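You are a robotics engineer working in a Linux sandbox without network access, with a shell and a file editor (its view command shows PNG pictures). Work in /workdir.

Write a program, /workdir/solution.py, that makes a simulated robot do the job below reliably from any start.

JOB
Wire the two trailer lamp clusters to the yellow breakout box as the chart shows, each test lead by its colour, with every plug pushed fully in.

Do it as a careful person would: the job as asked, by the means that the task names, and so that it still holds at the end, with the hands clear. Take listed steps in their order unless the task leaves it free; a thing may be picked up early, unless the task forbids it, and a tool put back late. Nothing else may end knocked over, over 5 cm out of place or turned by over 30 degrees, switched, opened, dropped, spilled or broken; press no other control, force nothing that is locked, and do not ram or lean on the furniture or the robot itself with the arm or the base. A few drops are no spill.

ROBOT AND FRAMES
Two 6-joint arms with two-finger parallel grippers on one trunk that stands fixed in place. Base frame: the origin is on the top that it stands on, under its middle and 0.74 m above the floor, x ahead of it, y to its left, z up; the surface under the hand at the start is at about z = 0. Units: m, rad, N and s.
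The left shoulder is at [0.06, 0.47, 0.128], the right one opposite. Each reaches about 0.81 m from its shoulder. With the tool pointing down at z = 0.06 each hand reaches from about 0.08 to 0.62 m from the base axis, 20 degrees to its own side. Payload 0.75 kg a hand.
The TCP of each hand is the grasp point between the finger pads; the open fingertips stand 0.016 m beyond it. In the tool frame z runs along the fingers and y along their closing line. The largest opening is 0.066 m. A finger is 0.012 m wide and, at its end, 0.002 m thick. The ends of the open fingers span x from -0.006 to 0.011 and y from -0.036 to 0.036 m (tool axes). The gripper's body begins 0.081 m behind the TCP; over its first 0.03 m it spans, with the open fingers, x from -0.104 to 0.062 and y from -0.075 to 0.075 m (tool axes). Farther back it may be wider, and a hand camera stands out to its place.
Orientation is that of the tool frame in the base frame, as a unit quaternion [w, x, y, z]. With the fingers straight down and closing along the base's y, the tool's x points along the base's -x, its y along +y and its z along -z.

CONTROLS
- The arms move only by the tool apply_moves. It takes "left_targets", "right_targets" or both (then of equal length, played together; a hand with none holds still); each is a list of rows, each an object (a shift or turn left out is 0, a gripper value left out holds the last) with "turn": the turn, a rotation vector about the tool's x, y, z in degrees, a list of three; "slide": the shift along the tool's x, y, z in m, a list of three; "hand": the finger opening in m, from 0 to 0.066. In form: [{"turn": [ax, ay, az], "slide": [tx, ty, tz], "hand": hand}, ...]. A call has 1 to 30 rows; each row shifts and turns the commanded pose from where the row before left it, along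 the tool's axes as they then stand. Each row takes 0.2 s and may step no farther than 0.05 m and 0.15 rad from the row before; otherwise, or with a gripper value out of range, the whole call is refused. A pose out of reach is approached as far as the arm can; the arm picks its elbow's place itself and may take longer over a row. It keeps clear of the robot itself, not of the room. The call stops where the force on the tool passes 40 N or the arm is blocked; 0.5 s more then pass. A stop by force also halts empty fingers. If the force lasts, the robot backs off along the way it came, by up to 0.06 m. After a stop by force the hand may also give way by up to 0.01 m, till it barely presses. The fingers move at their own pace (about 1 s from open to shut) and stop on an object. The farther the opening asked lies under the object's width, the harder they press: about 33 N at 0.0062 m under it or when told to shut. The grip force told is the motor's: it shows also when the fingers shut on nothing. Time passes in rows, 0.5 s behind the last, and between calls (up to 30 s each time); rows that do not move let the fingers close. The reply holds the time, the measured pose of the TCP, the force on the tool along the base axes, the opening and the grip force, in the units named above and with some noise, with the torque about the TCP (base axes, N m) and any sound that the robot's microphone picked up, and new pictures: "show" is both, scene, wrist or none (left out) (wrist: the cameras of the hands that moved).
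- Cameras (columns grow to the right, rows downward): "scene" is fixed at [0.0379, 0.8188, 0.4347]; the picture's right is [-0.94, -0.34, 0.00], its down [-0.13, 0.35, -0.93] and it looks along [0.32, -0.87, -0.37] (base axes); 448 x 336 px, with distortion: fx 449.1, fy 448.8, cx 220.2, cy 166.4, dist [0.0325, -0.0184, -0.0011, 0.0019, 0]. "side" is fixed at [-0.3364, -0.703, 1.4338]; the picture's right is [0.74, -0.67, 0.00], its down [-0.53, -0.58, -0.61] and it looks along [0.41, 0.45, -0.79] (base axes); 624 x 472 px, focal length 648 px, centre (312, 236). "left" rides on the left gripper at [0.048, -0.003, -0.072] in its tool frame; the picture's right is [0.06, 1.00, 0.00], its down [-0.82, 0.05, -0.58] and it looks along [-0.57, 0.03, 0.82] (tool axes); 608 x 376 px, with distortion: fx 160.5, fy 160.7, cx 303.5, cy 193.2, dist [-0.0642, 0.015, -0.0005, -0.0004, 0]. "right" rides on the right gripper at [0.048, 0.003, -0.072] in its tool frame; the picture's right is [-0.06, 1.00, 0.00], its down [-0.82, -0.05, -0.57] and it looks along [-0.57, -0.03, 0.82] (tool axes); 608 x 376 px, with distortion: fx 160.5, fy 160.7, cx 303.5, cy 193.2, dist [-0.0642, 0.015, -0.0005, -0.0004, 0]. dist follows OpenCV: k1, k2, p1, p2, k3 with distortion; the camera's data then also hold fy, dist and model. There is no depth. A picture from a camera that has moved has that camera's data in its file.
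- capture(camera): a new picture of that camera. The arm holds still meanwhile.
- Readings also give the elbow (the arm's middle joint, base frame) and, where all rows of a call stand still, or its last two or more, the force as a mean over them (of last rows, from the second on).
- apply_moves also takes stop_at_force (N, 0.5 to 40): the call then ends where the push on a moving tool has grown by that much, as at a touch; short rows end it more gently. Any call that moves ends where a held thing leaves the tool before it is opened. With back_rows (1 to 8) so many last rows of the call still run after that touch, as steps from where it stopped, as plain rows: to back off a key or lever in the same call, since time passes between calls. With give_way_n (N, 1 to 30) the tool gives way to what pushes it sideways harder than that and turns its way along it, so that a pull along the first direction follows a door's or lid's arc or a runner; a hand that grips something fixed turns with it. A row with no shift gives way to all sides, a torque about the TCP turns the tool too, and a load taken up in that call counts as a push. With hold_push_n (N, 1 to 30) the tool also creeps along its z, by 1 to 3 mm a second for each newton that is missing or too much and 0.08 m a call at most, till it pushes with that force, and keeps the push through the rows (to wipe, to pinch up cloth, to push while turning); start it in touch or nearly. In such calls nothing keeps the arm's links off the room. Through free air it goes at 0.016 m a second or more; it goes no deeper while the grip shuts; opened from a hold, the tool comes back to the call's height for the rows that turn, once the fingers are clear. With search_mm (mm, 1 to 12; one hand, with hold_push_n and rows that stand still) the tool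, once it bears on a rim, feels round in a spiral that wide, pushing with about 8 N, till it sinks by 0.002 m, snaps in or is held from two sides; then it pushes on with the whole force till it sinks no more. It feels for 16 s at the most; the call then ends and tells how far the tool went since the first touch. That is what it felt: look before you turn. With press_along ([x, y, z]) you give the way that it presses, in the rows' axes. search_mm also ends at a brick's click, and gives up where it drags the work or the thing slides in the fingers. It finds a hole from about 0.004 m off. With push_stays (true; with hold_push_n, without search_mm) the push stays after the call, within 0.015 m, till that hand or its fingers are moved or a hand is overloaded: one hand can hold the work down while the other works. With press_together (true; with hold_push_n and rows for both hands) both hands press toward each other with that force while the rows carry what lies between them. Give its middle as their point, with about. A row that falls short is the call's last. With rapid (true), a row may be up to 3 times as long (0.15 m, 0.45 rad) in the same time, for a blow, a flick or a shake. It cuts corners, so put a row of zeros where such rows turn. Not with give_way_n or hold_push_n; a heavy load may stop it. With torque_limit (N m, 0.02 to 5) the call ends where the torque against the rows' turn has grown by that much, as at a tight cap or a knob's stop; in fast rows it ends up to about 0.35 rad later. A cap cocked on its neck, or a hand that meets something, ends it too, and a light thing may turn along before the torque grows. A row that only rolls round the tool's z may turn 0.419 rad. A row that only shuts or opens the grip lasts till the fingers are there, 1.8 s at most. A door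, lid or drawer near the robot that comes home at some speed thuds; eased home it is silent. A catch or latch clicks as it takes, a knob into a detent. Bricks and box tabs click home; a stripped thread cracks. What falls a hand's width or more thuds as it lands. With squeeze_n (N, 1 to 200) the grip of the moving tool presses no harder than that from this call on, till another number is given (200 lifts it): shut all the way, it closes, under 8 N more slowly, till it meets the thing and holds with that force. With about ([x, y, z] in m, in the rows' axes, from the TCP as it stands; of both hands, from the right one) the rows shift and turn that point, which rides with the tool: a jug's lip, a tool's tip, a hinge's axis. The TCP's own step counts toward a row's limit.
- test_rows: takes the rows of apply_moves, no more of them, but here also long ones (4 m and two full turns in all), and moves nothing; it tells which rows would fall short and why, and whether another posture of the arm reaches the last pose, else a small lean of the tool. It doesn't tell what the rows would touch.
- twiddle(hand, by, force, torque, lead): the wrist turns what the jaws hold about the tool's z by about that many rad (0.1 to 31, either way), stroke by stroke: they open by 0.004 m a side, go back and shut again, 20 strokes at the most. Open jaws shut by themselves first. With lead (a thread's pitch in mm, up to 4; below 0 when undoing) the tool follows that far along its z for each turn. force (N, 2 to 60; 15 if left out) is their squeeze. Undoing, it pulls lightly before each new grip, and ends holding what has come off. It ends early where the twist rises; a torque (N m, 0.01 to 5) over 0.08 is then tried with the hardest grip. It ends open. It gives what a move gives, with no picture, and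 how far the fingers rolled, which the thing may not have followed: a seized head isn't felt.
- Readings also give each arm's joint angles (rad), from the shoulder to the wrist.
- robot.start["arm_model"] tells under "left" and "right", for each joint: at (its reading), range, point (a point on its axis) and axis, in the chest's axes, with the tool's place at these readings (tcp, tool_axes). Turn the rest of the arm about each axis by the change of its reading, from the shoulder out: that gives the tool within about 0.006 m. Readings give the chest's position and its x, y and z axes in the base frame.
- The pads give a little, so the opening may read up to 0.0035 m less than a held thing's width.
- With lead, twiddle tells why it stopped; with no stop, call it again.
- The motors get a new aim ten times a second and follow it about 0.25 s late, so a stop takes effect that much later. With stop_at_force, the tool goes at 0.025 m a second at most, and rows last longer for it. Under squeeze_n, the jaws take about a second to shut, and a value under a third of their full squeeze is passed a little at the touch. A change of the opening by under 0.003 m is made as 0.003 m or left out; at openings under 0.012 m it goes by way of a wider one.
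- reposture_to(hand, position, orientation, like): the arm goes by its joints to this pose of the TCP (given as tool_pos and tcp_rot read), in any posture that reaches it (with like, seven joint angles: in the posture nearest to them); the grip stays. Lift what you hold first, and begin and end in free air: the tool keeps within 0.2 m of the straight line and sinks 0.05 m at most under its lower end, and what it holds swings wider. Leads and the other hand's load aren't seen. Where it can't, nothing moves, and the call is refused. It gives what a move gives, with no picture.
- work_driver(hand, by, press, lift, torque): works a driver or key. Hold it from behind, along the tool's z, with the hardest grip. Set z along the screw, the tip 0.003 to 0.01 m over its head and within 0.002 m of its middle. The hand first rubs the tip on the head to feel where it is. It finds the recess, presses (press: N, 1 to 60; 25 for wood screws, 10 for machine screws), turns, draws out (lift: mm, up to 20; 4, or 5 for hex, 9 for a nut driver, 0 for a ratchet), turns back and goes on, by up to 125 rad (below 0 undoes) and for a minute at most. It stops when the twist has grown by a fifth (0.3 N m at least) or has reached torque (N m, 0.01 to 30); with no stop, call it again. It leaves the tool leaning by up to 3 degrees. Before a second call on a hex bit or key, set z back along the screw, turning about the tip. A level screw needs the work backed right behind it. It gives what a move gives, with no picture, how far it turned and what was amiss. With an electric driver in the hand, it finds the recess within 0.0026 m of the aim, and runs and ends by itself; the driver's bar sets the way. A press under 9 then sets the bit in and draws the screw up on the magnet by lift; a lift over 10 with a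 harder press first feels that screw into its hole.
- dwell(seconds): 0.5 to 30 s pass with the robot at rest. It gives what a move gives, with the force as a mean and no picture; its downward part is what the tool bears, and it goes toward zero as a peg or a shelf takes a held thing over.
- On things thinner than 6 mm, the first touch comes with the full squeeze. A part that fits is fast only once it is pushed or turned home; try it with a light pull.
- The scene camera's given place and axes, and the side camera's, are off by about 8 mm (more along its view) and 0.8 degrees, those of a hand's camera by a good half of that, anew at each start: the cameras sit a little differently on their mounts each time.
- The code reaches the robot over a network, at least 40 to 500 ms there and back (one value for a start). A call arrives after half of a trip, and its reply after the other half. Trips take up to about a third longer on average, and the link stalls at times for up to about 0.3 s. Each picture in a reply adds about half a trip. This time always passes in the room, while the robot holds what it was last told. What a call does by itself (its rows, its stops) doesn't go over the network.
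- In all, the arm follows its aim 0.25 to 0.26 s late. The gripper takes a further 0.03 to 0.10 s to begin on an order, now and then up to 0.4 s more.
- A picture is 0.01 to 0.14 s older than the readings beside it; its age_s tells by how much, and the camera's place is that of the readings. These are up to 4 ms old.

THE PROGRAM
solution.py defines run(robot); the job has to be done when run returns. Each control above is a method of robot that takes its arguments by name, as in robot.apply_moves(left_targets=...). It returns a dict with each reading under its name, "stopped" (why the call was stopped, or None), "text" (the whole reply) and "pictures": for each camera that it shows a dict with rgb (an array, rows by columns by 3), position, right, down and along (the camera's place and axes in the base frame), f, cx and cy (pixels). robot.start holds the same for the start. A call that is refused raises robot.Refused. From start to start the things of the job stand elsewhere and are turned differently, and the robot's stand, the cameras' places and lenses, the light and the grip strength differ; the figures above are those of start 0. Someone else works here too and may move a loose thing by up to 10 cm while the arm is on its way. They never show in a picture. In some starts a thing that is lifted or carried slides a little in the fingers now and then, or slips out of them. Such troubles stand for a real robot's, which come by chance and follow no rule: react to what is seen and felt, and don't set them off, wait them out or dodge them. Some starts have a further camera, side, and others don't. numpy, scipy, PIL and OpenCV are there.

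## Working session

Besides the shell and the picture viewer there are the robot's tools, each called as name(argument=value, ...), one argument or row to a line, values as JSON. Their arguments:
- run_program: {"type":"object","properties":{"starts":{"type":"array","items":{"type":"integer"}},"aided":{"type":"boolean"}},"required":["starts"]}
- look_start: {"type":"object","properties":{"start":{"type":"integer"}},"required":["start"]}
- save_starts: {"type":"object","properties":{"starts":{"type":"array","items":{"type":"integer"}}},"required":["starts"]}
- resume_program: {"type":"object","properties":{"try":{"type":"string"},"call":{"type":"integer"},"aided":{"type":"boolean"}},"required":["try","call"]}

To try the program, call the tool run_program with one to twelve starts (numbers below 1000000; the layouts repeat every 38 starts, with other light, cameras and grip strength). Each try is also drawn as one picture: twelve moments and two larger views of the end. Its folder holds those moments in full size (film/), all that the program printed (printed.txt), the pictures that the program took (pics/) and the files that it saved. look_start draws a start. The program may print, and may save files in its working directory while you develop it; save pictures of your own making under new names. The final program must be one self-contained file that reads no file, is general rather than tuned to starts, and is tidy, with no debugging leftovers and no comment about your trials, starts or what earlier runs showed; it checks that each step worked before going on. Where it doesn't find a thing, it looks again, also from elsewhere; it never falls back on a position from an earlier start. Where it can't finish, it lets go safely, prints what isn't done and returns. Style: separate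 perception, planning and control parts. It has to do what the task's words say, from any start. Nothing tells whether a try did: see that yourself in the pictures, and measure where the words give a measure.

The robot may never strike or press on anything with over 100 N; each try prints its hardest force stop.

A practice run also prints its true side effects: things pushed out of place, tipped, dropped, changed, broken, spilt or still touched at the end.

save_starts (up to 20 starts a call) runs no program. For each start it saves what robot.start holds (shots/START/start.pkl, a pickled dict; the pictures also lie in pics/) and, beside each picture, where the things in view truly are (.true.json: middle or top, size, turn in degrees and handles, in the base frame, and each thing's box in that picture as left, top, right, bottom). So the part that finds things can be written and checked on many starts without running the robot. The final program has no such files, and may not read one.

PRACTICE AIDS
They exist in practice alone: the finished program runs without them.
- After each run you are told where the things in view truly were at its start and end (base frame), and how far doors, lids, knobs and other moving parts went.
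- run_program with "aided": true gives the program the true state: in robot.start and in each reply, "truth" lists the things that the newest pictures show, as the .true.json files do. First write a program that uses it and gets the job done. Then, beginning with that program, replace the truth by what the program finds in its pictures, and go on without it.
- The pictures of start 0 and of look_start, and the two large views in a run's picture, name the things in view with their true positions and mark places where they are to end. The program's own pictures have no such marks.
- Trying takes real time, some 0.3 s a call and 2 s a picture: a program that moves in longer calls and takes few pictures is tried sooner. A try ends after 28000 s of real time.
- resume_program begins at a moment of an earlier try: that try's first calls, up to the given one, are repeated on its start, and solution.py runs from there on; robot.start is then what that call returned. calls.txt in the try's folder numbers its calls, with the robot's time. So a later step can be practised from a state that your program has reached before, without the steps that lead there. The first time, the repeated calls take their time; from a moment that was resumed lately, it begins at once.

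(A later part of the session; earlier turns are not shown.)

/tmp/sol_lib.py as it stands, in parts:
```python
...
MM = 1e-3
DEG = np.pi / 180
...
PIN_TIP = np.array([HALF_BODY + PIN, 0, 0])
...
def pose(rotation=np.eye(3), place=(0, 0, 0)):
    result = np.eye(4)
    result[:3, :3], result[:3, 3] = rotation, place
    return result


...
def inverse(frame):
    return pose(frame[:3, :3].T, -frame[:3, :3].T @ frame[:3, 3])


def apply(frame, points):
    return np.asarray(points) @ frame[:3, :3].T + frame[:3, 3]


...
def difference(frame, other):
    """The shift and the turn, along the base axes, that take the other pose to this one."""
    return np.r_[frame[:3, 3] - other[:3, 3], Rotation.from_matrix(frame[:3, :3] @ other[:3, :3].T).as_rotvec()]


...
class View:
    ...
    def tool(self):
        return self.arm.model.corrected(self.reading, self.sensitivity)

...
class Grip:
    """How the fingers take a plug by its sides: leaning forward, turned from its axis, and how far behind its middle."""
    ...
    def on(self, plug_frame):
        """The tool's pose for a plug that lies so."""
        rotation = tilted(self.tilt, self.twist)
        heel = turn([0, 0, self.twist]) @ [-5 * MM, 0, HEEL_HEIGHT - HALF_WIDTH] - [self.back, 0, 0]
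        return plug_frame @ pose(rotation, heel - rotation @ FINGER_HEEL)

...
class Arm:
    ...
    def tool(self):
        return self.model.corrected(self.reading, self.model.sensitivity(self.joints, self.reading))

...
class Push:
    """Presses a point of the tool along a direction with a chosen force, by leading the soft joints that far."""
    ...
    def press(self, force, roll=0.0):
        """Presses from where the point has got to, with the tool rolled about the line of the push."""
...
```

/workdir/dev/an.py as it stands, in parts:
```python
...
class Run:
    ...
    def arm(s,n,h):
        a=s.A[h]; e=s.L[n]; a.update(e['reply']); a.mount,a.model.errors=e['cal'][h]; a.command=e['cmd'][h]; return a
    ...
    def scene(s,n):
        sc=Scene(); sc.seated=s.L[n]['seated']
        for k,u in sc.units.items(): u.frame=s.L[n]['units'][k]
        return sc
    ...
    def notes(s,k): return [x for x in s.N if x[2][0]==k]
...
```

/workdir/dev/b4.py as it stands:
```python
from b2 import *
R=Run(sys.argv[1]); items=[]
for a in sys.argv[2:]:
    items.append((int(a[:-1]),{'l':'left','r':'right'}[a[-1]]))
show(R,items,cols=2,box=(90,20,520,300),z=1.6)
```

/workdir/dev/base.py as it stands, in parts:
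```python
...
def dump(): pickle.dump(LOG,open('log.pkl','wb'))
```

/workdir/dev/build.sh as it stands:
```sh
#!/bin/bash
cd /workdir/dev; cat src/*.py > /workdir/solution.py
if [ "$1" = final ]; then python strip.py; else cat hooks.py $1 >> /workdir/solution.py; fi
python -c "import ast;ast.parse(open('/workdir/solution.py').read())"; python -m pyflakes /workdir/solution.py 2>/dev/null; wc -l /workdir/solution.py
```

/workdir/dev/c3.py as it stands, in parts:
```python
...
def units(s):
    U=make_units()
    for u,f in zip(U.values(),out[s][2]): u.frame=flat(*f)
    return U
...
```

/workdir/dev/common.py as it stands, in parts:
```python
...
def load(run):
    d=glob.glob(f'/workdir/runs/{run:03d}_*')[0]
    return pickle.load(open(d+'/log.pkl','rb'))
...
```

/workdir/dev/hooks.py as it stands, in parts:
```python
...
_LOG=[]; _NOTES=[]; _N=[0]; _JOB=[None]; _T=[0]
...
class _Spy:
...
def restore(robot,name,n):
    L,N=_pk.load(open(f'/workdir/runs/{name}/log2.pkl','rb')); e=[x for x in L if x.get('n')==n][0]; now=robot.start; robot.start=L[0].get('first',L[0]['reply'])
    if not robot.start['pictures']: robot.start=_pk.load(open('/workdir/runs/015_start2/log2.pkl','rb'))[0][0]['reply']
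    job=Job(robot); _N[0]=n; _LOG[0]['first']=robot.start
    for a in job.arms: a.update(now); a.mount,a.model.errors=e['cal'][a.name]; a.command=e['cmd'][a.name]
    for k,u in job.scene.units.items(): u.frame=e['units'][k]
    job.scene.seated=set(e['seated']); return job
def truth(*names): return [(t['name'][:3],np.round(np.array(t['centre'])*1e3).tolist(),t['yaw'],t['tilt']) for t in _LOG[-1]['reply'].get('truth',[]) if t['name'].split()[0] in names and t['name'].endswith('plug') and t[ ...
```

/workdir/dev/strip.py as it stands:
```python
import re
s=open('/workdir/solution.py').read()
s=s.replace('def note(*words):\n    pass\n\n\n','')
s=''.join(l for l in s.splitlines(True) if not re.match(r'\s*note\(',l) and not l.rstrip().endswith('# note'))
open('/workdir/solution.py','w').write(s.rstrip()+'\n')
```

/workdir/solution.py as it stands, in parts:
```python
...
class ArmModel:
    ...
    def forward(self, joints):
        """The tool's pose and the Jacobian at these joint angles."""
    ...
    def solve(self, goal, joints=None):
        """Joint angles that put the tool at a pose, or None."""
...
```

View /workdir/view/a.png

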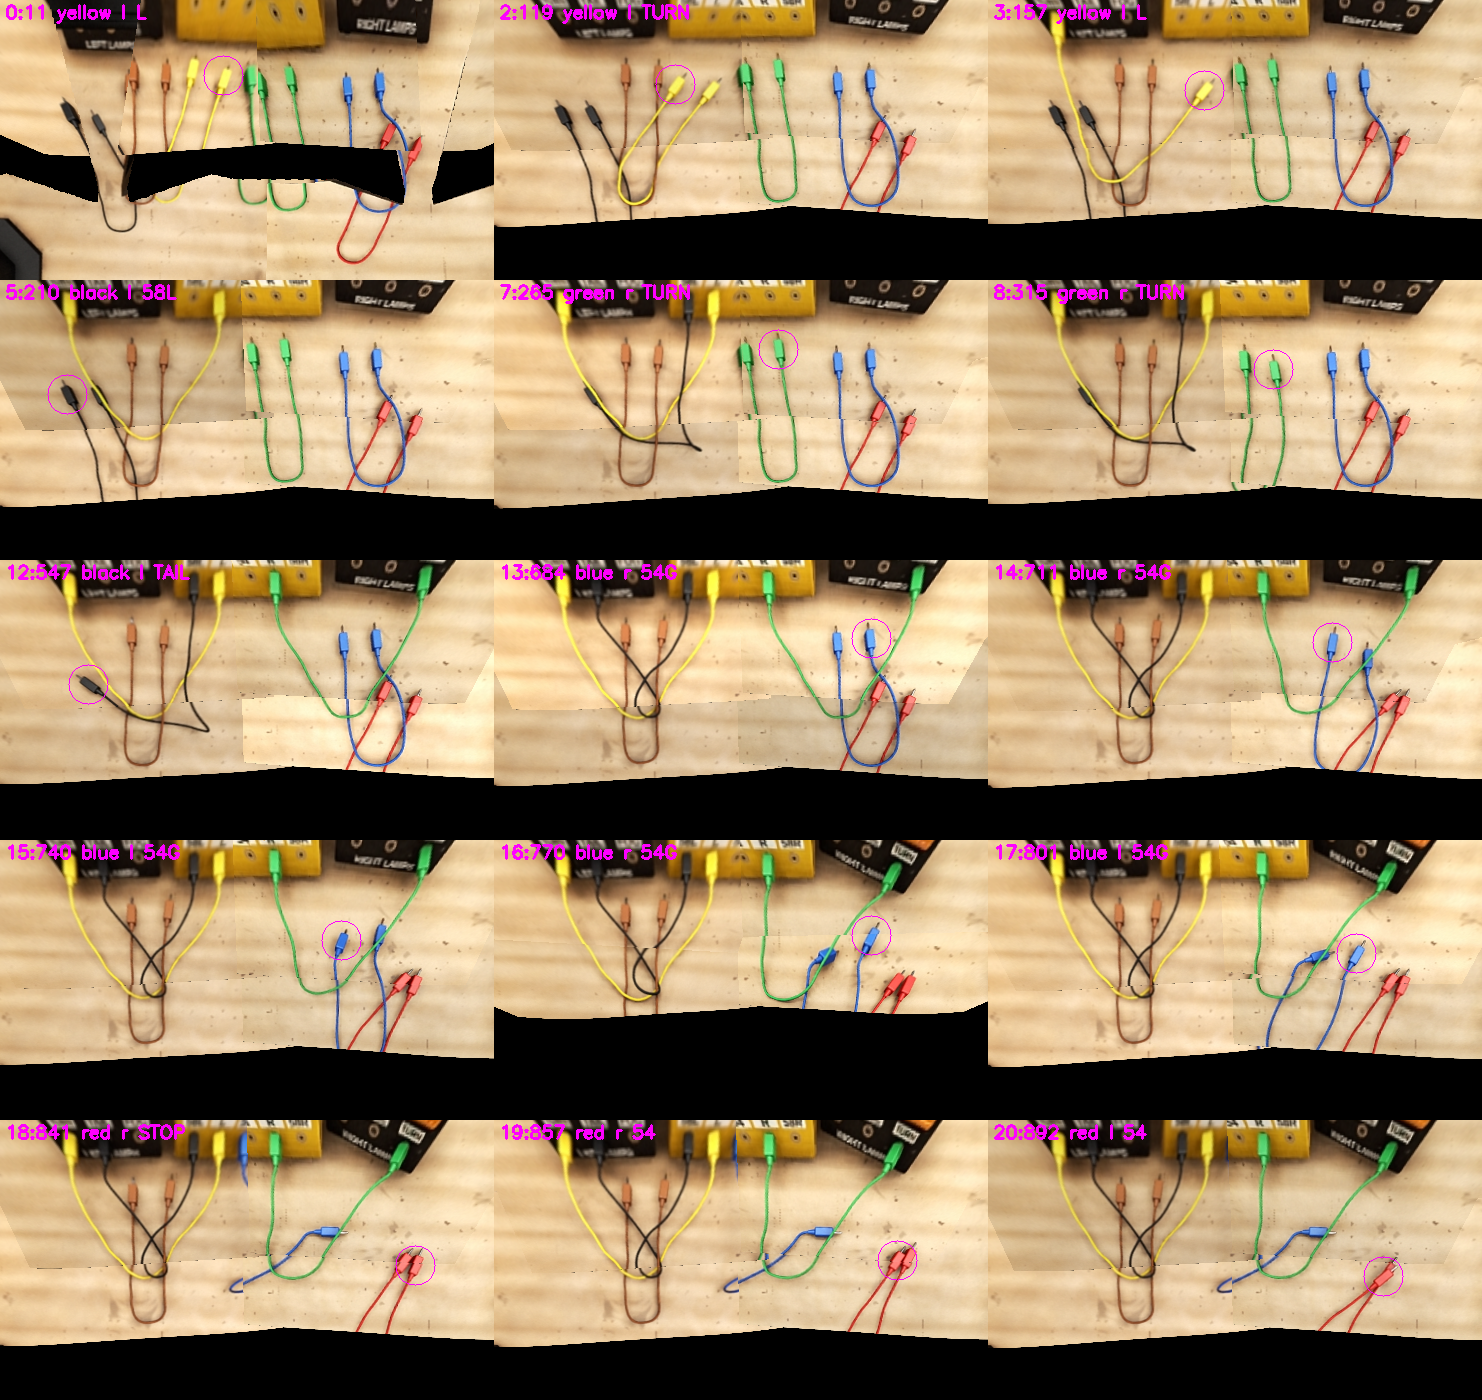

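```bash
cd /workdir/dev; python - <<'E'
from b2 import *
R=Run('029_start9')
print([(n,list(R.L[n]['pics'])) for n in range(684,840) if len(R.L[n]['pics'])==1])
for h,rg in (('right',range(694,704)),('left',range(750,760))):
  for n in rg:
    a=R.arm(n,h); print(n,a.tool[:3,3]/MM,difference(a.command,a.reading)[:3]/MM,R.L[n]['reply'][h+'_force'],[(np.round(np.array(t['centre'])*1e3).tolist()) for t in R.truth(n,'blue plug')])
print([l for l in open('/workdir/runs/029_start9/notes.txt') if 720<int(l.split()[0])<738])
E
python b4.py 029_start9 728r 730r 741l 789r
```

```text
[(728, ['right']), (730, ['right']), (731, ['right']), (758, ['left']), (789, ['right']), (791, ['right']), (792, ['right']), (819, ['left']), (821, ['left']), (823, ['left'])]
694 [ 379.1 -141.4   22.4] [4.5 1.9 7.3] [-4.3, -6.8, 1.5] [[378.0, -94.0, 7.0], [383.0, -144.0, 7.0]]
695 [ 359.3 -140.6   49.3] [ 1.9 -1.9 12.9] [6.9, 10.0, -5.2] [[378.0, -94.0, 7.0], [363.0, -143.0, 33.0]]
696 [ 338.1 -143.2   83.7] [ 0.7 -2.2 11.2] [5.7, 9.4, -4.0] [[378.0, -94.0, 7.0], [341.0, -146.0, 68.0]]
697 [ 333.3 -121.7  105.4] [2.1 3.  7.7] [-4.3, -8.4, -2.0] [[378.0, -94.0, 7.0], [336.0, -124.0, 89.0]]
698 [331.8 -96.5 123.4] [0.2 4.6 7.8] [-4.3, -10.8, -2.2] [[378.0, -94.0, 7.0], [333.0, -99.0, 107.0]]
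699 [327.5 -68.6 140.5] [1.  3.5 8.6] [-5.6, -11.5, -3.0] [[377.0, -90.0, 9.0], [329.0, -71.0, 124.0]]
700 [331.  -45.4 156.1] [-6.   6.9 10.9] [-4.5, -15.8, -5.1] [[379.0, -81.0, 7.0], [331.0, -48.0, 140.0]]
701 [325.9 -16.9 133.6] [-8.   9.  10.8] [-4.5, -16.4, -5.1] [[379.0, -81.0, 7.0], [325.0, -19.0, 117.0]]
702 [326.1  10.5 109.5] [-15.3  12.1  12.2] [-4.4, -19.9, -5.5] [[379.0, -81.0, 7.0], [324.0, 8.0, 93.0]]
703 [ 338.8 -145.5   43.4] [ 3.6 -0.5  1.3] [-0.6, 1.7, 5.6] [[376.0, -96.0, 7.0], [342.0, -148.0, 27.0]]
750 [344.3 -89.   24.4] [ 4.  -0.9  8.2] [-7.1, 20.2, 1.1] [[349.0, -94.0, 9.0], [359.0, -150.0, 7.0]]
751 [324.1 -85.1  42.3] [ 3.1  1.3 21.5] [8.1, -21.2, -3.2] [[329.0, -89.0, 27.0], [359.0, -150.0, 7.0]]
752 [305.3 -79.8  75.8] [ 0.9  2.1 19.3] [6.7, -21.6, -2.2] [[310.0, -84.0, 61.0], [359.0, -150.0, 7.0]]
753 [307.7 -55.6  90.2] [-0.7  2.3 18.4] [7.1, -21.2, -1.1] [[312.0, -59.0, 75.0], [359.0, -150.0, 7.0]]
754 [308.4 -32.  104.6] [-0.6  3.1 17.6] [7.8, -19.1, -2.2] [[312.0, -35.0, 89.0], [359.0, -150.0, 7.0]]
755 [317.   -6.1 115.9] [-8.3  1.6 20. ] [13.8, -26.3, -4.8] [[319.0, -9.0, 100.0], [359.0, -150.0, 7.0]]
756 [314.8  18.9 104.3] [-5.3  1.  19.6] [15.6, -26.6, -3.7] [[316.0, 16.0, 88.0], [359.0, -150.0, 7.0]]
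757 [319.8  43.4  94.7] [-9.5  0.9 17.3] [18.4, -27.5, -6.2] [[321.0, 41.0, 78.0], [359.0, -150.0, 7.0]]
758 [325.3  56.4  91. ] [-14.1  12.4   9. ] [-3.3, 9.5, -2.5] [[326.0, 54.0, 74.0], [359.0, -150.0, 7.0]]
759 [304.3 -76.6  43.9] [4.8 0.3 0.9] [-3.3, 12.5, 2.1] [[309.0, -81.0, 29.0], [355.0, -147.0, 7.0]]
['721 t1145 grip 11.8\n', '728 t1152 hold 11.8 (-1.91,-1.65)\n', '730 t1155 locate 2 (0.117,0.664,0.341) -0.0416\n', '731 t1156 locate 1 (-0.955,0.334,-0.0966) 0.116\n', '737 t1163 MISHAP the box unit was not where it had been\n']
```

View /workdir/view/a.png

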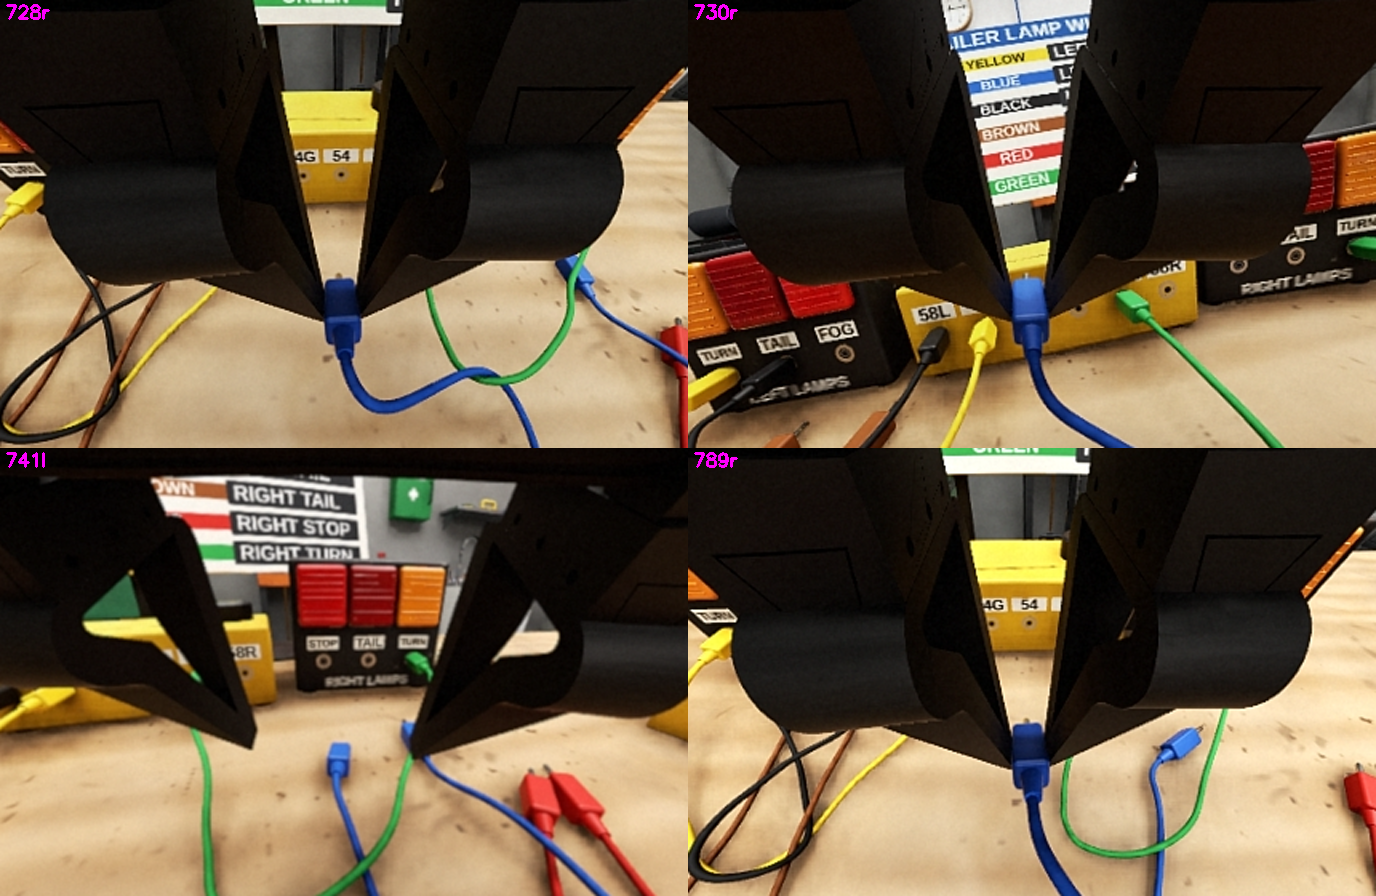

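```bash
cd /workdir/dev; cat > x5.py <<'E'
def tr(col,near=None):
    ts=[t for t in _LOG[-1]['reply'].get('truth',[]) if t['name']==col+' plug' and t['centre'][2]>0.02]
    if near is not None: ts=sorted(ts,key=lambda t:abs(t['centre'][1]-near))[:1]
    return ' '.join('%d,%d,%d/%d/%d'%(*np.round(np.array(t['centre'])*1e3),t['yaw'],t['tilt']) for t in ts)
def run(robot):
    robot=_Spy(robot); job=restore(robot,'029_start2',542); rig=job.rig; l,r=rig.arms
    L,N=_pk.load(open('/workdir/runs/029_start2/log2.pkl','rb'))
    held=inverse(Grip(30*DEG,0,0).on(np.eye(4)))@pose(place=[-3.46*MM,0,0.99*MM]); frame=job.scene.units['box'].frame
    push=Push(rig,l,apply(held,PIN_TIP),frame[:3,0]); out=[]
    try:
        for i,f in enumerate([3,3]+[3]*10+[5]*20+[7]*20+[9]*20):
            push.press(f,(i%2)*24*DEG if i>1 else 0)
            if i%4==0 or 'snap' in rig.heard: print(i,f,'%.1f'%(push.advance/MM),tr('brown'),'|',tr('black',0.14),tr('yellow',0.1),_LOG[-1]['reply']['left_force'])
            if 'snap' in rig.heard or push.advance>0.025: print('end',rig.heard); break
    except Mishap as m: print(m)
    _pk.dump((_LOG,_NOTES),open('log2.pkl','wb'))
E
./build.sh x5.py
```

```text
1691 /workdir/solution.py
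```

resume_program(
  try="029_start2",
  call=542,
  aided=true,
)

```text
start 2: the program ran to its end; ended at 866 s after 58 calls; force stops 1, the hardest at 40 N; side effects: brown test lead a is still touched; picture: runs/031_start2/film.png
truly, at the start (base frame, m): yellow test lead middle [0.221, 0.095, 0.003]; yellow plug middle [0.339, 0.119, 0.007], turned -88.0 degrees; yellow plug middle [0.341, 0.07, 0.007], turned -90.0 degrees; blue test lead middle [0.262, -0.089, 0.003]; blue plug middle [0.38, -0.063, 0.007], turned -89.0 degrees; blue plug middle [0.381, -0.113, 0.007], turned -89.0 degrees; black test lead middle [0.281, 0.248, 0.003]; black plug middle [0.36, 0.34, 0.007], turned -52.0 degrees; black plug middle [0.39, 0.3, 0.007], turned -52.0 degrees; brown test lead middle [0.215, 0.144, 0.003]; brown plug middle [0.31, 0.221, 0.007], turned -61.0 degrees; brown plug middle [0.329, 0.181, 0.007], turned -65.0 degrees; red test lead middle [0.217, -0.172, 0.003]; red plug middle [0.337, -0.158, 0.007], turned -95.0 degrees; red plug middle [0.333, -0.208, 0.007], turned -95.0 degrees; green test lead middle [0.253, -0.01, 0.003]
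truly, at the end (base frame, m): yellow test lead middle [0.313, 0.108, 0.023]; yellow plug middle [0.318, -0.003, 0.007], turned -117.0 degrees; yellow plug middle [0.434, 0.103, 0.036], turned -89.0 degrees; blue test lead middle [0.262, -0.089, 0.003]; blue plug middle [0.38, -0.063, 0.007], turned -89.0 degrees; blue plug middle [0.381, -0.113, 0.007], turned -89.0 degrees; black test lead middle [0.353, 0.174, 0.019]; black plug middle [0.467, 0.276, 0.036], turned -97.0 degrees; black plug middle [0.433, 0.137, 0.036], turned -89.0 degrees; brown test lead middle [0.336, 0.056, 0.016]; brown plug middle [0.435, -0.033, 0.035], turned 90.0 degrees; brown plug middle [0.365, 0.157, 0.007], turned -15.0 degrees; red test lead middle [0.217, -0.172, 0.003]; red plug middle [0.337, -0.158, 0.007], turned -95.0 degrees; red plug middle [0.333, -0.208, 0.007], turned -95.0 degrees; green test lead middle [0.331, -0.104, 0.015]
0 3 0.1 420,-32,35/90/91 | 433,138,36/-90/90 433,104,36/-90/90 [-10.4, 13.7, 2.2]
4 3 2.3 422,-31,32/89/99 | 433,138,36/-90/90 433,104,36/-90/90 [-11.1, 17.9, -3.4]
8 3 3.4 423,-32,32/90/101 | 433,138,36/-90/90 433,104,36/-90/90 [-13.6, 20.8, -3.2]
12 5 3.9 423,-31,32/89/100 | 433,138,36/-90/90 433,104,36/-90/90 [-14.2, 18.5, -4.1]
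16 5 4.6 424,-31,32/90/99 | 433,138,36/-90/90 433,104,36/-90/90 [-16.5, 22.0, -2.7]
20 5 5.2 424,-32,33/90/98 | 433,138,36/-90/90 433,104,36/-90/90 [-13.9, 17.8, -2.5]
24 5 5.7 424,-31,33/90/98 | 433,138,36/-90/90 433,104,36/-90/90 [-15.3, 18.9, -2.5]
28 5 6.7 425,-32,33/90/97 | 433,138,36/-90/90 433,104,36/-90/90 [-14.9, 18.4, -3.4]
32 7 7.2 426,-32,34/90/96 | 433,138,36/-90/90 433,104,36/-90/90 [-16.9, 19.4, -3.2]
36 7 9.4 427,-32,34/90/95 | 433,138,36/-90/90 433,104,36/-90/90 [-16.2, 18.0, -3.2]
40 7 11.1 429,-32,35/90/93 | 433,138,36/-90/90 433,104,36/-90/90 [-16.2, 17.2, -4.2]
44 7 12.1 430,-32,35/90/93 | 433,138,36/-89/90 433,104,36/-90/90 [-16.8, 18.3, -1.5]
48 7 14.0 431,-32,35/90/92 | 433,137,36/-89/90 433,103,36/-90/90 [-15.8, 18.0, -3.8]
52 9 14.9 432,-32,35/90/92 | 433,137,36/-89/90 433,103,36/-90/90 [-18.4, 17.8, -2.8]
56 9 17.0 434,-33,35/90/92 | 433,137,36/-89/90 434,103,36/-89/90 [-17.5, 15.8, -1.7]
57 9 17.6 435,-33,35/90/92 | 433,137,36/-89/90 434,103,36/-89/90 [-6.2, -6.4, 3.7]
end snap
```

```bash
cd /workdir/runs; ls -l --time-style=full-iso 029_start*/{solution.py,film.png,notes.txt} 028_start2/film.png 015_start*/{solution.py,film.png} | awk '{print $7,$9}'; cd ../dev; cat > b7.py <<'E'
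from b2 import *
np.set_printoptions(precision=2,suppress=True,linewidth=200)
D={}
for name in ('029_start20','029_start9','029_start2'):
    R=Run(name)
    contact=set()
    for n,t,w in R.notes('aim'):
        p=[x[0] for x in R.N if x[0]>n and x[2][0] in('hold','STEP','plugs','MISHAP')]
        contact|=set(range(n-1,p[0] if p else n+40))
    for n,t,w in R.notes('down'): contact|=set(range(n-1,n+4))
    bad=set()
    for n,t,w in R.notes('MISHAP'): bad|=set(range(n-12,n+2))
    for h in('left','right'):
        rows=[];prev=None
        for n in range(2,len(R.L)):
            a=R.arm(n,h); q=a.joints.copy()
            if prev is not None and n not in contact and n not in bad and np.abs(q-prev).max()>1e-3:
                qc=a.model.solve(a.command,q)
                if qc is not None: rows.append((n,q,qc,q-prev,a.model.forward(q)[0],a.reading,prevc))
            prev=q; prevc=a.model.solve(a.command,q)
        D[name,h]=rows
pickle.dump(D,open('fr.pkl','wb'))
for k,rows in D.items():
    lag=np.array([r[2]-r[1] for r in rows])*1e3; dq=np.array([r[3] for r in rows])*1e3
    print(k,len(rows),'fk err',np.abs([difference(r[4],r[5]) for r in rows]).max(0)*1e3)
    for j in range(6):
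        p=dq[:,j]>3; m=dq[:,j]<-3
        print('  j',j,'+',np.percentile(lag[p,j],[10,50,90]),'-',np.percentile(lag[m,j],[10,50,90]))
E
python b7.py
```

```text
00:00:00.000000000 015_start2/film.png
03:55:12.049297340 015_start2/solution.py
00:00:00.000000000 015_start20/film.png
03:55:11.902898892 015_start20/solution.py
00:00:00.000000000 015_start9/film.png
03:55:12.360014360 015_start9/solution.py
00:00:00.000000000 028_start2/film.png
00:00:00.000000000 029_start2/film.png
08:12:37.496197928 029_start2/notes.txt
07:01:24.953920104 029_start2/solution.py
00:00:00.000000000 029_start20/film.png
07:33:06.052744960 029_start20/notes.txt
07:01:25.267463482 029_start20/solution.py
00:00:00.000000000 029_start9/film.png
08:03:05.076800583 029_start9/notes.txt
07:01:25.483383252 029_start9/solution.py
('029_start20', 'left') 253 fk err [0.77 0.75 1.04 3.88 3.22 3.82]
  j 0 + [-5.08  1.97  7.38] - [-7.81 -2.87  1.62]
  j 1 + [-9.6  -2.71  3.87] - [-30.43 -19.44  -4.75]
  j 2 + [-13.82  -5.     0.84] - [-25.44 -17.29  -8.77]
  j 3 + [-1.9   2.34  7.55] - [-12.32  -3.47   2.06]
  j 4 + [-0.18  6.62 14.83] - [-7.68 -1.49  4.52]
  j 5 + [-7.74  1.52 10.26] - [-11.92  -4.05   3.62]
('029_start20', 'right') 235 fk err [0.68 0.67 1.21 3.31 3.12 3.23]
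  j 0 + [-5.55  0.53  4.61] - [-5.9  -2.1   3.15]
  j 1 + [-12.69  -6.01   0.32] - [-34.82 -24.24  -7.5 ]
  j 2 + [-9.16 -0.85  7.5 ] - [-24.46 -14.45  -4.98]
  j 3 + [-1.62  2.3   7.66] - [-14.51  -6.15   5.82]
  j 4 + [-2.32  5.79 13.16] - [-9.11 -3.79  4.42]
  j 5 + [-11.3    2.24  10.28] - [-13.69  -3.78   5.6 ]
('029_start9', 'left') 462 fk err [0.86 0.88 1.16 3.89 2.94 3.17]
  j 0 + [-9.3  -0.91  5.19] - [-11.17  -3.42   0.87]
  j 1 + [-12.69  -6.03  -0.85] - [-41.26 -22.48  -7.36]
  j 2 + [-8.78  1.72  9.81] - [-18.87 -12.14  -4.6 ]
  j 3 + [-2.78  5.75 14.23] - [-9.47 -1.83 10.27]
  j 4 + [-4.17  2.68  9.16] - [-13.54  -5.43   0.23]
  j 5 + [-9.46  1.35  8.2 ] - [-16.66  -5.01   3.94]
('029_start9', 'right') 353 fk err [0.81 0.97 1.05 3.5  3.95 3.41]
  j 0 + [-6.86 -2.48  1.77] - [-8.15 -4.15 -0.37]
  j 1 + [-8.39 -4.32 -0.22] - [-33.86 -27.13 -12.49]
  j 2 + [-7.3  -0.99  7.12] - [-22.59 -15.29  -9.1 ]
  j 3 + [-1.98  2.84  6.92] - [-9.79 -4.56  0.68]
  j 4 + [-2.17  5.26 10.95] - [-6.56 -1.63  4.44]
  j 5 + [-3.84  1.91  7.46] - [-10.19  -4.61   0.36]
('029_start2', 'left') 476 fk err [0.87 0.86 1.16 3.9  3.11 4.11]
  j 0 + [-6.1   0.72  5.09] - [-8.1  -2.67  1.16]
  j 1 + [-8.12 -2.45  5.41] - [-35.97 -20.16  -6.53]
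  j 2 + [-10.34  -0.3    8.3 ] - [-31.61 -17.15  -8.51]
  j 3 + [-2.85  2.35  9.06] - [-13.53  -4.87   3.57]
  j 4 + [-4.05  3.32  9.61] - [-11.67  -3.77   2.36]
  j 5 + [-9.46 -0.31  8.03] - [-15.6   -7.23   1.36]
('029_start2', 'right') 281 fk err [0.99 0.74 0.96 3.27 3.99 3.59]
  j 0 + [0.22 4.69 8.78] - [-4.86  1.37  6.39]
  j 1 + [-18.    -6.26  -0.76] - [-37.11 -28.43  -8.91]
  j 2 + [-12.77  -5.16   1.93] - [-29.11 -15.5   -8.83]
  j 3 + [-1.97  1.36  5.86] - [-10.84  -5.11   1.77]
  j 4 + [ 1.95  9.88 18.88] - [-2.71  3.36 10.2 ]
  j 5 + [-3.11  5.58 12.91] - [-11.99  -1.88   5.46]
```

```bash
cd /workdir/dev; cat > b8.py <<'E'
from b2 import *
np.set_printoptions(precision=1,suppress=True,linewidth=220,floatmode='fixed',sign=' ')
R=Run('029_start9')
for h,rg in (('left',list(range(12,20))+list(range(22,39))),('right',range(283,297))):
  prev=None
  for n in rg:
    a=R.arm(n,h); q=a.model.solve(a.reading,a.joints); qc=a.model.solve(a.command,q)
    if prev is not None: print(n,'dqc',' '.join('%6.1f'%x for x in(qc-pc)*1e3),'| dq',' '.join('%6.1f'%x for x in (q-prev)*1e3),'| lag',' '.join('%5.1f'%x for x in(qc-q)*1e3),'| j-q',' '.join('%4.1f'%x for x in(a.joints-q)*1e3))
    prev=q; pc=qc
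print(R.L[30]['reply']['text'])
E
python b8.py
```

```text
13 dqc   -2.7   13.5  -12.1   -6.2    5.3   18.1 | dq   -4.0   15.5  -13.9   -4.2   -2.4   14.4 | lag  -2.7  -7.7 -14.0  -1.1   2.1  -2.9 | j-q -0.0 -0.9  0.2  1.0 -0.3 -1.1
14 dqc  -12.4   38.4   -9.5  -14.6  -30.1   10.1 | dq  -11.9   36.0   -4.8  -19.5  -26.5   12.0 | lag  -3.2  -5.3 -18.6   3.8  -1.5  -4.7 | j-q -0.1  0.1 -2.0  3.5  1.2 -3.0
15 dqc  -14.8   46.1  -53.2   10.2   -0.8  -23.2 | dq  -13.7   47.5  -55.6    8.0    3.3  -17.7 | lag  -4.3  -6.8 -16.1   6.0  -5.6 -10.3 | j-q -0.3 -2.4  2.6 -1.5 -3.1  0.6
16 dqc   -7.3   23.1   -7.2   -8.5  -16.6    5.7 | dq   -7.5   21.0   -6.1   -3.6  -17.5   -0.1 | lag  -4.0  -4.8 -17.2   1.1  -4.7  -4.4 | j-q  0.2 -0.5 -0.2  0.1  0.4 -0.3
17 dqc   -0.0   -0.4    0.3   -0.1    0.1   -0.0 | dq   -0.8    0.4   -1.0    0.7    0.2   -1.5 | lag  -3.2  -5.5 -15.9   0.3  -4.8  -2.9 | j-q  1.0 -0.8 -0.2 -3.6  0.2  4.2
18 dqc   -6.5   22.7   -8.1   -8.4  -15.2    5.9 | dq   -8.8   20.5   -8.8   -0.8  -15.6    2.0 | lag  -1.0  -3.3 -15.1  -7.3  -4.3   1.0 | j-q -0.2 -0.3 -0.3 -2.9 -0.1  4.3
19 dqc   -4.7   20.0   -6.2   -8.9  -13.6    7.7 | dq   -4.8   20.6   -6.9   -4.1  -15.3    2.2 | lag  -0.8  -4.0 -14.4 -12.0  -2.6   6.5 | j-q  0.6  0.0 -0.5 -2.7  1.2  4.1
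22 dqc   31.9 -103.7   37.6   42.8   78.6  -28.2 | dq   30.0  -79.2   23.7   25.2   67.4  -14.0 | lag   1.0 -28.4  -0.4   5.6   8.5  -7.7 | j-q -1.4 -0.7  1.9  0.0 -3.3  0.1
23 dqc   34.4  -96.4   22.2   36.7   87.9  -22.5 | dq   29.4  -96.3   22.9   41.8   85.0  -29.1 | lag   6.1 -28.4  -1.1   0.4  11.4  -1.1 | j-q -0.8 -0.4 -2.0  2.2  2.7 -1.8
24 dqc  -41.5   71.3 -205.9  362.9  357.0  -26.4 | dq  -35.5   46.2 -191.2  360.4  364.3  -32.4 | lag   0.1  -3.3 -15.8   2.8   4.1   5.0 | j-q -0.3  0.4 -0.8  0.8  1.4 -2.4
25 dqc  -12.6   16.9  -35.0   59.0   64.2   13.9 | dq  -10.4   19.1  -36.6   58.9   61.9   13.3 | lag  -2.1  -5.5 -14.2   3.0   6.5   5.6 | j-q  0.2  0.3 -0.2 -0.1  2.6 -0.7
26 dqc   79.8  -46.8  109.2 -374.2 -179.0  261.0 | dq   72.5  -22.5   95.9 -357.9 -174.0  258.1 | lag   5.2 -29.9  -0.8 -13.4   1.6   8.5 | j-q  0.7 -0.3 -2.1 -0.2  1.6  0.2
27 dqc   63.0    9.0  106.3 -471.6  -82.1  379.4 | dq   66.3   -1.8  104.3 -480.3  -79.6  386.0 | lag   1.9 -19.1   1.2  -4.7  -0.9   1.9 | j-q  0.3 -0.5 -0.3  0.1  1.2 -0.8
28 dqc  -69.7   64.8  -42.3  205.6  -64.8 -167.3 | dq  -65.0   50.8  -24.1  196.5  -65.3 -154.4 | lag  -2.9  -5.1 -17.0   4.3  -0.3 -11.1 | j-q -0.7 -0.3  1.8 -0.5 -0.5  0.6
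29 dqc  -89.1   85.9  -89.3  123.2  -32.6 -157.4 | dq  -95.9   87.5  -91.6  129.5  -35.8 -166.5 | lag   4.0  -6.7 -14.8  -1.9   2.8  -2.0 | j-q -0.8 -0.8  0.3  1.0 -0.7 -1.0
30 dqc  -11.4    8.6  -35.3    2.7   -0.6  -20.7 | dq   -2.8    8.3  -33.1    1.2    0.2  -13.5 | lag  -4.6  -6.4 -16.9  -0.4   2.0  -9.1 | j-q  0.1 -0.1 -1.5  0.9 -0.9 -3.5
31 dqc  -18.2    7.8  -12.7    5.6   -5.1  -21.4 | dq  -21.9    5.7  -10.1    1.6   -3.9  -22.9 | lag  -0.9  -4.3 -19.5   3.6   0.7  -7.6 | j-q  1.0  1.2 -1.4 -0.7  3.1  0.4
32 dqc   -1.1   10.4  -13.7    1.9    2.2   -3.6 | dq   -0.5   10.8  -14.7    2.2    2.4   -5.5 | lag  -1.5  -4.7 -18.5   3.2   0.5  -5.8 | j-q -0.5 -0.6  0.3  1.0  0.6 -1.1
33 dqc   -5.3    3.8   -4.9    1.5   -1.7   -6.0 | dq   -5.9    2.2   -3.8    4.0   -0.6   -6.5 | lag  -0.8  -3.1 -19.6   0.7  -0.6  -5.2 | j-q  0.5  0.2 -0.9 -1.0 -0.8  0.5
34 dqc   -8.9   12.0  -16.8    4.1   -0.5  -12.4 | dq   -1.0   13.0  -15.7    9.1   -2.3  -12.8 | lag  -8.8  -4.1 -20.6  -4.3   1.2  -4.8 | j-q -0.6 -0.8 -1.2 -0.1  1.5  1.3
35 dqc  -15.1   -1.1   -1.4   -5.6   -0.9    0.1 | dq    0.1    1.6   -2.0    0.2    0.4   -0.2 | lag -24.0  -6.8 -20.0 -10.0  -0.2  -4.5 | j-q -0.7 -0.4 -0.2  1.8 -0.9 -0.5
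36 dqc  -15.4   -0.3   -2.5   -5.2   -0.9   -0.5 | dq    0.9    1.6   -2.8   -0.4    3.8    1.9 | lag -40.2  -8.7 -19.6 -14.8  -4.8  -7.0 | j-q  0.4 -0.0  0.7  2.2  0.3 -2.5
37 dqc -109.5 -136.2  292.1   92.7 -537.4   83.9 | dq -104.1 -114.7  278.8   84.7 -531.8   78.8 | lag -45.6 -30.2  -6.3  -6.9 -10.5  -1.9 | j-q -0.5 -0.3 -0.1 -2.5  2.1  2.7
38 dqc  109.5  136.2 -292.1  -92.6  537.4  -84.0 | dq  100.6  111.3 -268.3  -81.7  515.4  -78.3 | lag -36.8  -5.3 -30.1 -17.8  11.5  -7.5 | j-q -1.1 -1.6  2.2  1.2 -2.3 -0.9
284 dqc   94.5  -41.6   98.8 -397.2 -158.8  306.6 | dq   92.6  -41.7   98.9 -380.0 -157.0  298.9 | lag   5.3 -25.4   3.0 -15.9  -5.4  10.9 | j-q -0.8  0.0 -0.1 -0.2  0.2  0.4
285 dqc   76.7   20.1  101.7 -493.8  -48.6  422.4 | dq   78.0   -0.9  101.7 -498.6  -53.0  421.9 | lag   4.0  -4.4   3.0 -11.2  -1.1  11.4 | j-q  0.2  0.9  0.2  0.3  1.2 -0.5
286 dqc  -80.5   64.9  -37.3  200.0  -89.0 -170.0 | dq  -70.9   61.5  -18.9  180.0  -84.1 -146.6 | lag  -5.7  -0.9 -15.3   8.8  -6.0 -12.0 | j-q  1.1  0.4 -1.9  0.3  1.3 -0.9
287 dqc -103.2   84.1  -75.5  119.3  -57.4 -163.9 | dq -107.7   86.4  -79.2  132.3  -59.7 -175.8 | lag  -1.2  -3.2 -11.5  -4.2  -3.7  -0.1 | j-q  0.8  0.1  0.3 -1.0  0.0  0.9
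288 dqc  -19.9   10.3  -26.0   -1.1  -12.4  -18.8 | dq  -15.6    9.9  -24.3   -0.0   -9.3   -8.0 | lag  -5.6  -2.8 -13.2  -5.3  -6.7 -10.9 | j-q  0.3  0.2 -0.4 -1.0  0.3  1.9
289 dqc  -15.3    9.9  -15.1    5.3   -3.4  -19.3 | dq  -17.2   10.6  -17.9    6.7   -4.6  -30.5 | lag  -3.7  -3.6 -10.4  -6.7  -5.6   0.4 | j-q  2.5  0.6  0.6 -2.7 -0.1  2.4
290 dqc   -6.5    4.2   -2.8   -0.0   -4.4   -4.9 | dq   -6.1    3.4   -0.6   -3.1   -7.6   -1.4 | lag  -4.1  -2.7 -12.6  -3.6  -2.4  -3.2 | j-q -0.4  0.2 -0.9  0.4  0.5 -1.3
291 dqc   -5.6    4.3   -5.2    1.5   -2.1   -6.3 | dq   -7.9    3.6   -4.1    1.4   -4.0  -10.0 | lag  -1.8  -2.0 -13.8  -3.6  -0.4   0.5 | j-q  0.5  0.6 -1.8  1.0  2.5 -0.3
292 dqc   -8.3    9.7  -12.2    3.0   -2.1  -10.3 | dq   -1.2    4.3   -4.9    4.7   -2.8   -1.8 | lag  -8.9   3.3 -21.1  -5.3   0.3  -8.1 | j-q  1.7 -0.7 -1.9  1.3  2.3  0.5
293 dqc  -12.9   -0.9   -1.9   -5.2   -0.6    0.0 | dq    0.7    2.1   -4.2    2.9    5.9    2.9 | lag -22.5   0.3 -18.8 -13.4  -6.2 -11.0 | j-q  0.9 -0.9  0.3 -1.6 -0.6  0.6
294 dqc  -12.8   -0.7   -1.9   -5.1   -0.7    0.2 | dq   -0.1   -0.2    0.4    0.0   -0.7   -2.0 | lag -35.2  -0.2 -21.1 -18.6  -6.1  -8.8 | j-q  1.1 -0.6 -0.1  0.4  0.1  0.6
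295 dqc   96.4  209.3 -291.6  -63.1  466.5 -139.2 | dq   91.3  204.5 -288.5  -56.3  458.6 -140.2 | lag -30.1   4.6 -24.1 -25.4   1.7  -7.8 | j-q  0.8  0.9  0.5 -1.3  0.5  1.8
296 dqc  -98.0 -208.1  289.7   63.8 -466.7  137.0 | dq  -89.2 -184.2  274.0   52.2 -444.9  140.7 | lag -38.9 -19.3  -8.4 -13.7 -20.1 -11.5 | j-q  0.9  0.1  0.4 -0.4  0.3  2.0
time_s: 70.4
left_tool_pos: [0.4041, 0.0987, 0.0506]
left_tcp_rot: [0.262, 0.009, 0.965, 0.006]
left_force: [-7.5, 9.5, 1.2]
left_torque: [-0.16, 0.06, 0.02]
left_gripper_width: 0.0118
left_finger_force: 33.1
left_joint angles: [0.993, 0.452, 0.0, 1.637, -0.606, 0.845, 1.333]
left_elbow: [0.161, 0.3151, 0.372]
right_tool_pos: [0.236, -0.3915, 0.257]
right_tcp_rot: [0.036, -0.01, 0.999, 0.0]
right_force: [2.7, 1.6, 1.1]
right_torque: [-0.04, -0.04, 0.0]
right_gripper_width: 0.066
right_finger_force: 0.1
right_joint angles: [0.452, -0.588, 0.0, 2.007, -0.031, 1.658, 0.426]
right_elbow: [-0.0451, -0.5209, 0.4111]
left joints allow a turn about the tool's z of: [4.363, -1.745]
chest position: [-0.0, 0.0001, 0.128]
chest axes: [[1.0, 0.0, 0.0], [0.0, 1.0, 0.0], [0.0, 0.0, 1.0]]
```

```bash
cd /workdir/dev; cat > b9.py <<'E'
from b2 import *
np.set_printoptions(precision=1,suppress=True,linewidth=200)
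D=pickle.load(open('fr.pkl','rb'))
for k,rows in D.items():
    R=Run(k[0]); m=R.A[k[1]].model
    X=[]
    for n,q,qc,dq,fk,rd,pc in rows:
        if R.L[n]['name']!='apply_moves' or R.L[n]['reply']['time_s']-R.L[n-1]['reply']['time_s']>1.6 or pc is None: continue
        q2=m.solve(rd,q)
        if q2 is None: continue
        J=m.forward(q2)[1]; lever=[(J[:3,j]+np.cross(J[3:,j],-0.12*rd[:3,2]))[2] for j in range(6)]
        X.append(np.r_[(qc-q2)*1e3,dq*1e3,lever])
    X=np.array(X); s=''
    for j in range(6):
        s+=' | j%d'%j
        for sg in(1,-1):
            mm=X[:,6+j]*sg>8
            s+=' %5.1f±%3.1f'%(np.median(X[mm,j]),1.48*np.median(abs(X[mm,j]-np.median(X[mm,j]))))
    print(k[0][-7:],k[1][0],s)
    for j in(1,2):
      for sg in(1,-1):
        mm=X[:,6+j]*sg>8; A=np.c_[np.ones(mm.sum()),X[mm,12+j]]; c=np.linalg.lstsq(A,X[mm,j],rcond=None)[0]
        print('      j',j,sg,'a+b*lever',c,'res %.1f'%(1.48*np.median(abs(A@c-X[mm,j]))),'lever',np.percentile(X[mm,12+j],[5,95])*100,end='')
      print()
E
python b9.py
```

```text
start20 l  | j0   3.4±5.1  -2.7±3.7 | j1  -0.8±5.4 -27.5±7.0 | j2  -3.6±5.4 -18.4±6.3 | j3   2.9±4.2  -5.4±6.1 | j4   6.3±4.8  -1.9±6.0 | j5   2.5±7.7  -4.4±5.7
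      j 1 1 a+b*lever [-0.3  1.9] res 5.4 lever [-56.1 -27.7]      j 1 -1 a+b*lever [-3.  57.9] res 4.1 lever [-54.3 -28.1]
      j 2 1 a+b*lever [-1.4  6.8] res 5.1 lever [-31.6 -21.3]      j 2 -1 a+b*lever [ 13.6 118.2] res 6.8 lever [-31.  -23.8]
start20 r  | j0   1.9±2.9  -2.2±2.9 | j1  -5.5±4.8 -30.5±6.3 | j2   0.3±5.6 -15.8±7.4 | j3   3.9±3.9  -7.8±5.0 | j4   7.2±8.0  -4.2±4.7 | j5   3.4±5.4  -4.7±5.8
      j 1 1 a+b*lever [ 2.4 15.8] res 3.6 lever [-59.2 -31. ]      j 1 -1 a+b*lever [-3.2 60.5] res 2.9 lever [-57.5 -30.3]
      j 2 1 a+b*lever [-11.3 -45.2] res 6.0 lever [-33.1 -23.5]      j 2 -1 a+b*lever [-22.7 -18.1] res 8.5 lever [-32.4 -24.6]
_start9 l  | j0  -0.9±4.2  -3.3±3.5 | j1  -6.1±4.0 -34.7±12.3 | j2   3.7±5.5 -12.4±5.0 | j3   6.2±6.0  -3.2±8.3 | j4   3.6±5.8  -5.3±5.5 | j5   1.8±5.4  -5.6±6.8
      j 1 1 a+b*lever [ 7.4 32.8] res 3.1 lever [-58.2 -30.9]      j 1 -1 a+b*lever [ 12.2 100.9] res 3.0 lever [-56.8 -27.9]
      j 2 1 a+b*lever [-24.3 -99.4] res 5.0 lever [-32.1 -25.4]      j 2 -1 a+b*lever [-15.2 -10.6] res 5.1 lever [-32.1 -24.4]
_start9 r  | j0  -2.1±3.7  -3.3±2.2 | j1  -3.6±3.1 -30.5±4.7 | j2   0.1±5.6 -14.8±5.5 | j3   3.8±3.9  -8.0±4.8 | j4   6.7±4.9  -1.1±4.6 | j5   1.4±3.5  -4.4±4.4
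      j 1 1 a+b*lever [ 7.9 26.1] res 4.0 lever [-55.  -37.5]      j 1 -1 a+b*lever [ 6.  83.3] res 3.9 lever [-56.8 -37.5]
      j 2 1 a+b*lever [ 4.5 13.2] res 5.7 lever [-31.4 -22.4]      j 2 -1 a+b*lever [-15.8  -1.6] res 5.8 lever [-33.3 -25. ]
_start2 l  | j0   1.7±2.3  -2.8±3.3 | j1  -2.1±4.7 -28.9±9.1 | j2   1.1±6.6 -18.1±6.9 | j3   2.7±4.6  -7.4±7.5 | j4   3.5±5.9  -5.1±5.2 | j5   0.2±5.9  -8.4±7.4
      j 1 1 a+b*lever [1.1 5.8] res 4.8 lever [-58.3 -30. ]      j 1 -1 a+b*lever [ 4.3 77.3] res 4.9 lever [-56.1 -28.5]
      j 2 1 a+b*lever [ -3.7 -17.2] res 6.8 lever [-32.2 -22.9]      j 2 -1 a+b*lever [ 35.4 195.6] res 7.2 lever [-31.6 -24.6]
_start2 r  | j0   3.4±2.6   1.2±2.7 | j1  -7.3±8.6 -35.3±12.2 | j2  -2.4±5.6 -15.4±1.9 | j3   1.7±5.7  -7.4±5.1 | j4  11.7±6.9   5.3±6.6 | j5  -0.9±2.8  -3.9±6.3
      j 1 1 a+b*lever [-24.2 -31.1] res 6.9 lever [-60.1 -33.1]      j 1 -1 a+b*lever [ 23.5 132.1] res 7.4 lever [-48.7 -34.5]
      j 2 1 a+b*lever [ 37.5 142.4] res 6.8 lever [-29.5 -24.6]      j 2 -1 a+b*lever [ 4.4 70.3] res 2.7 lever [-33.2 -25.9]
```

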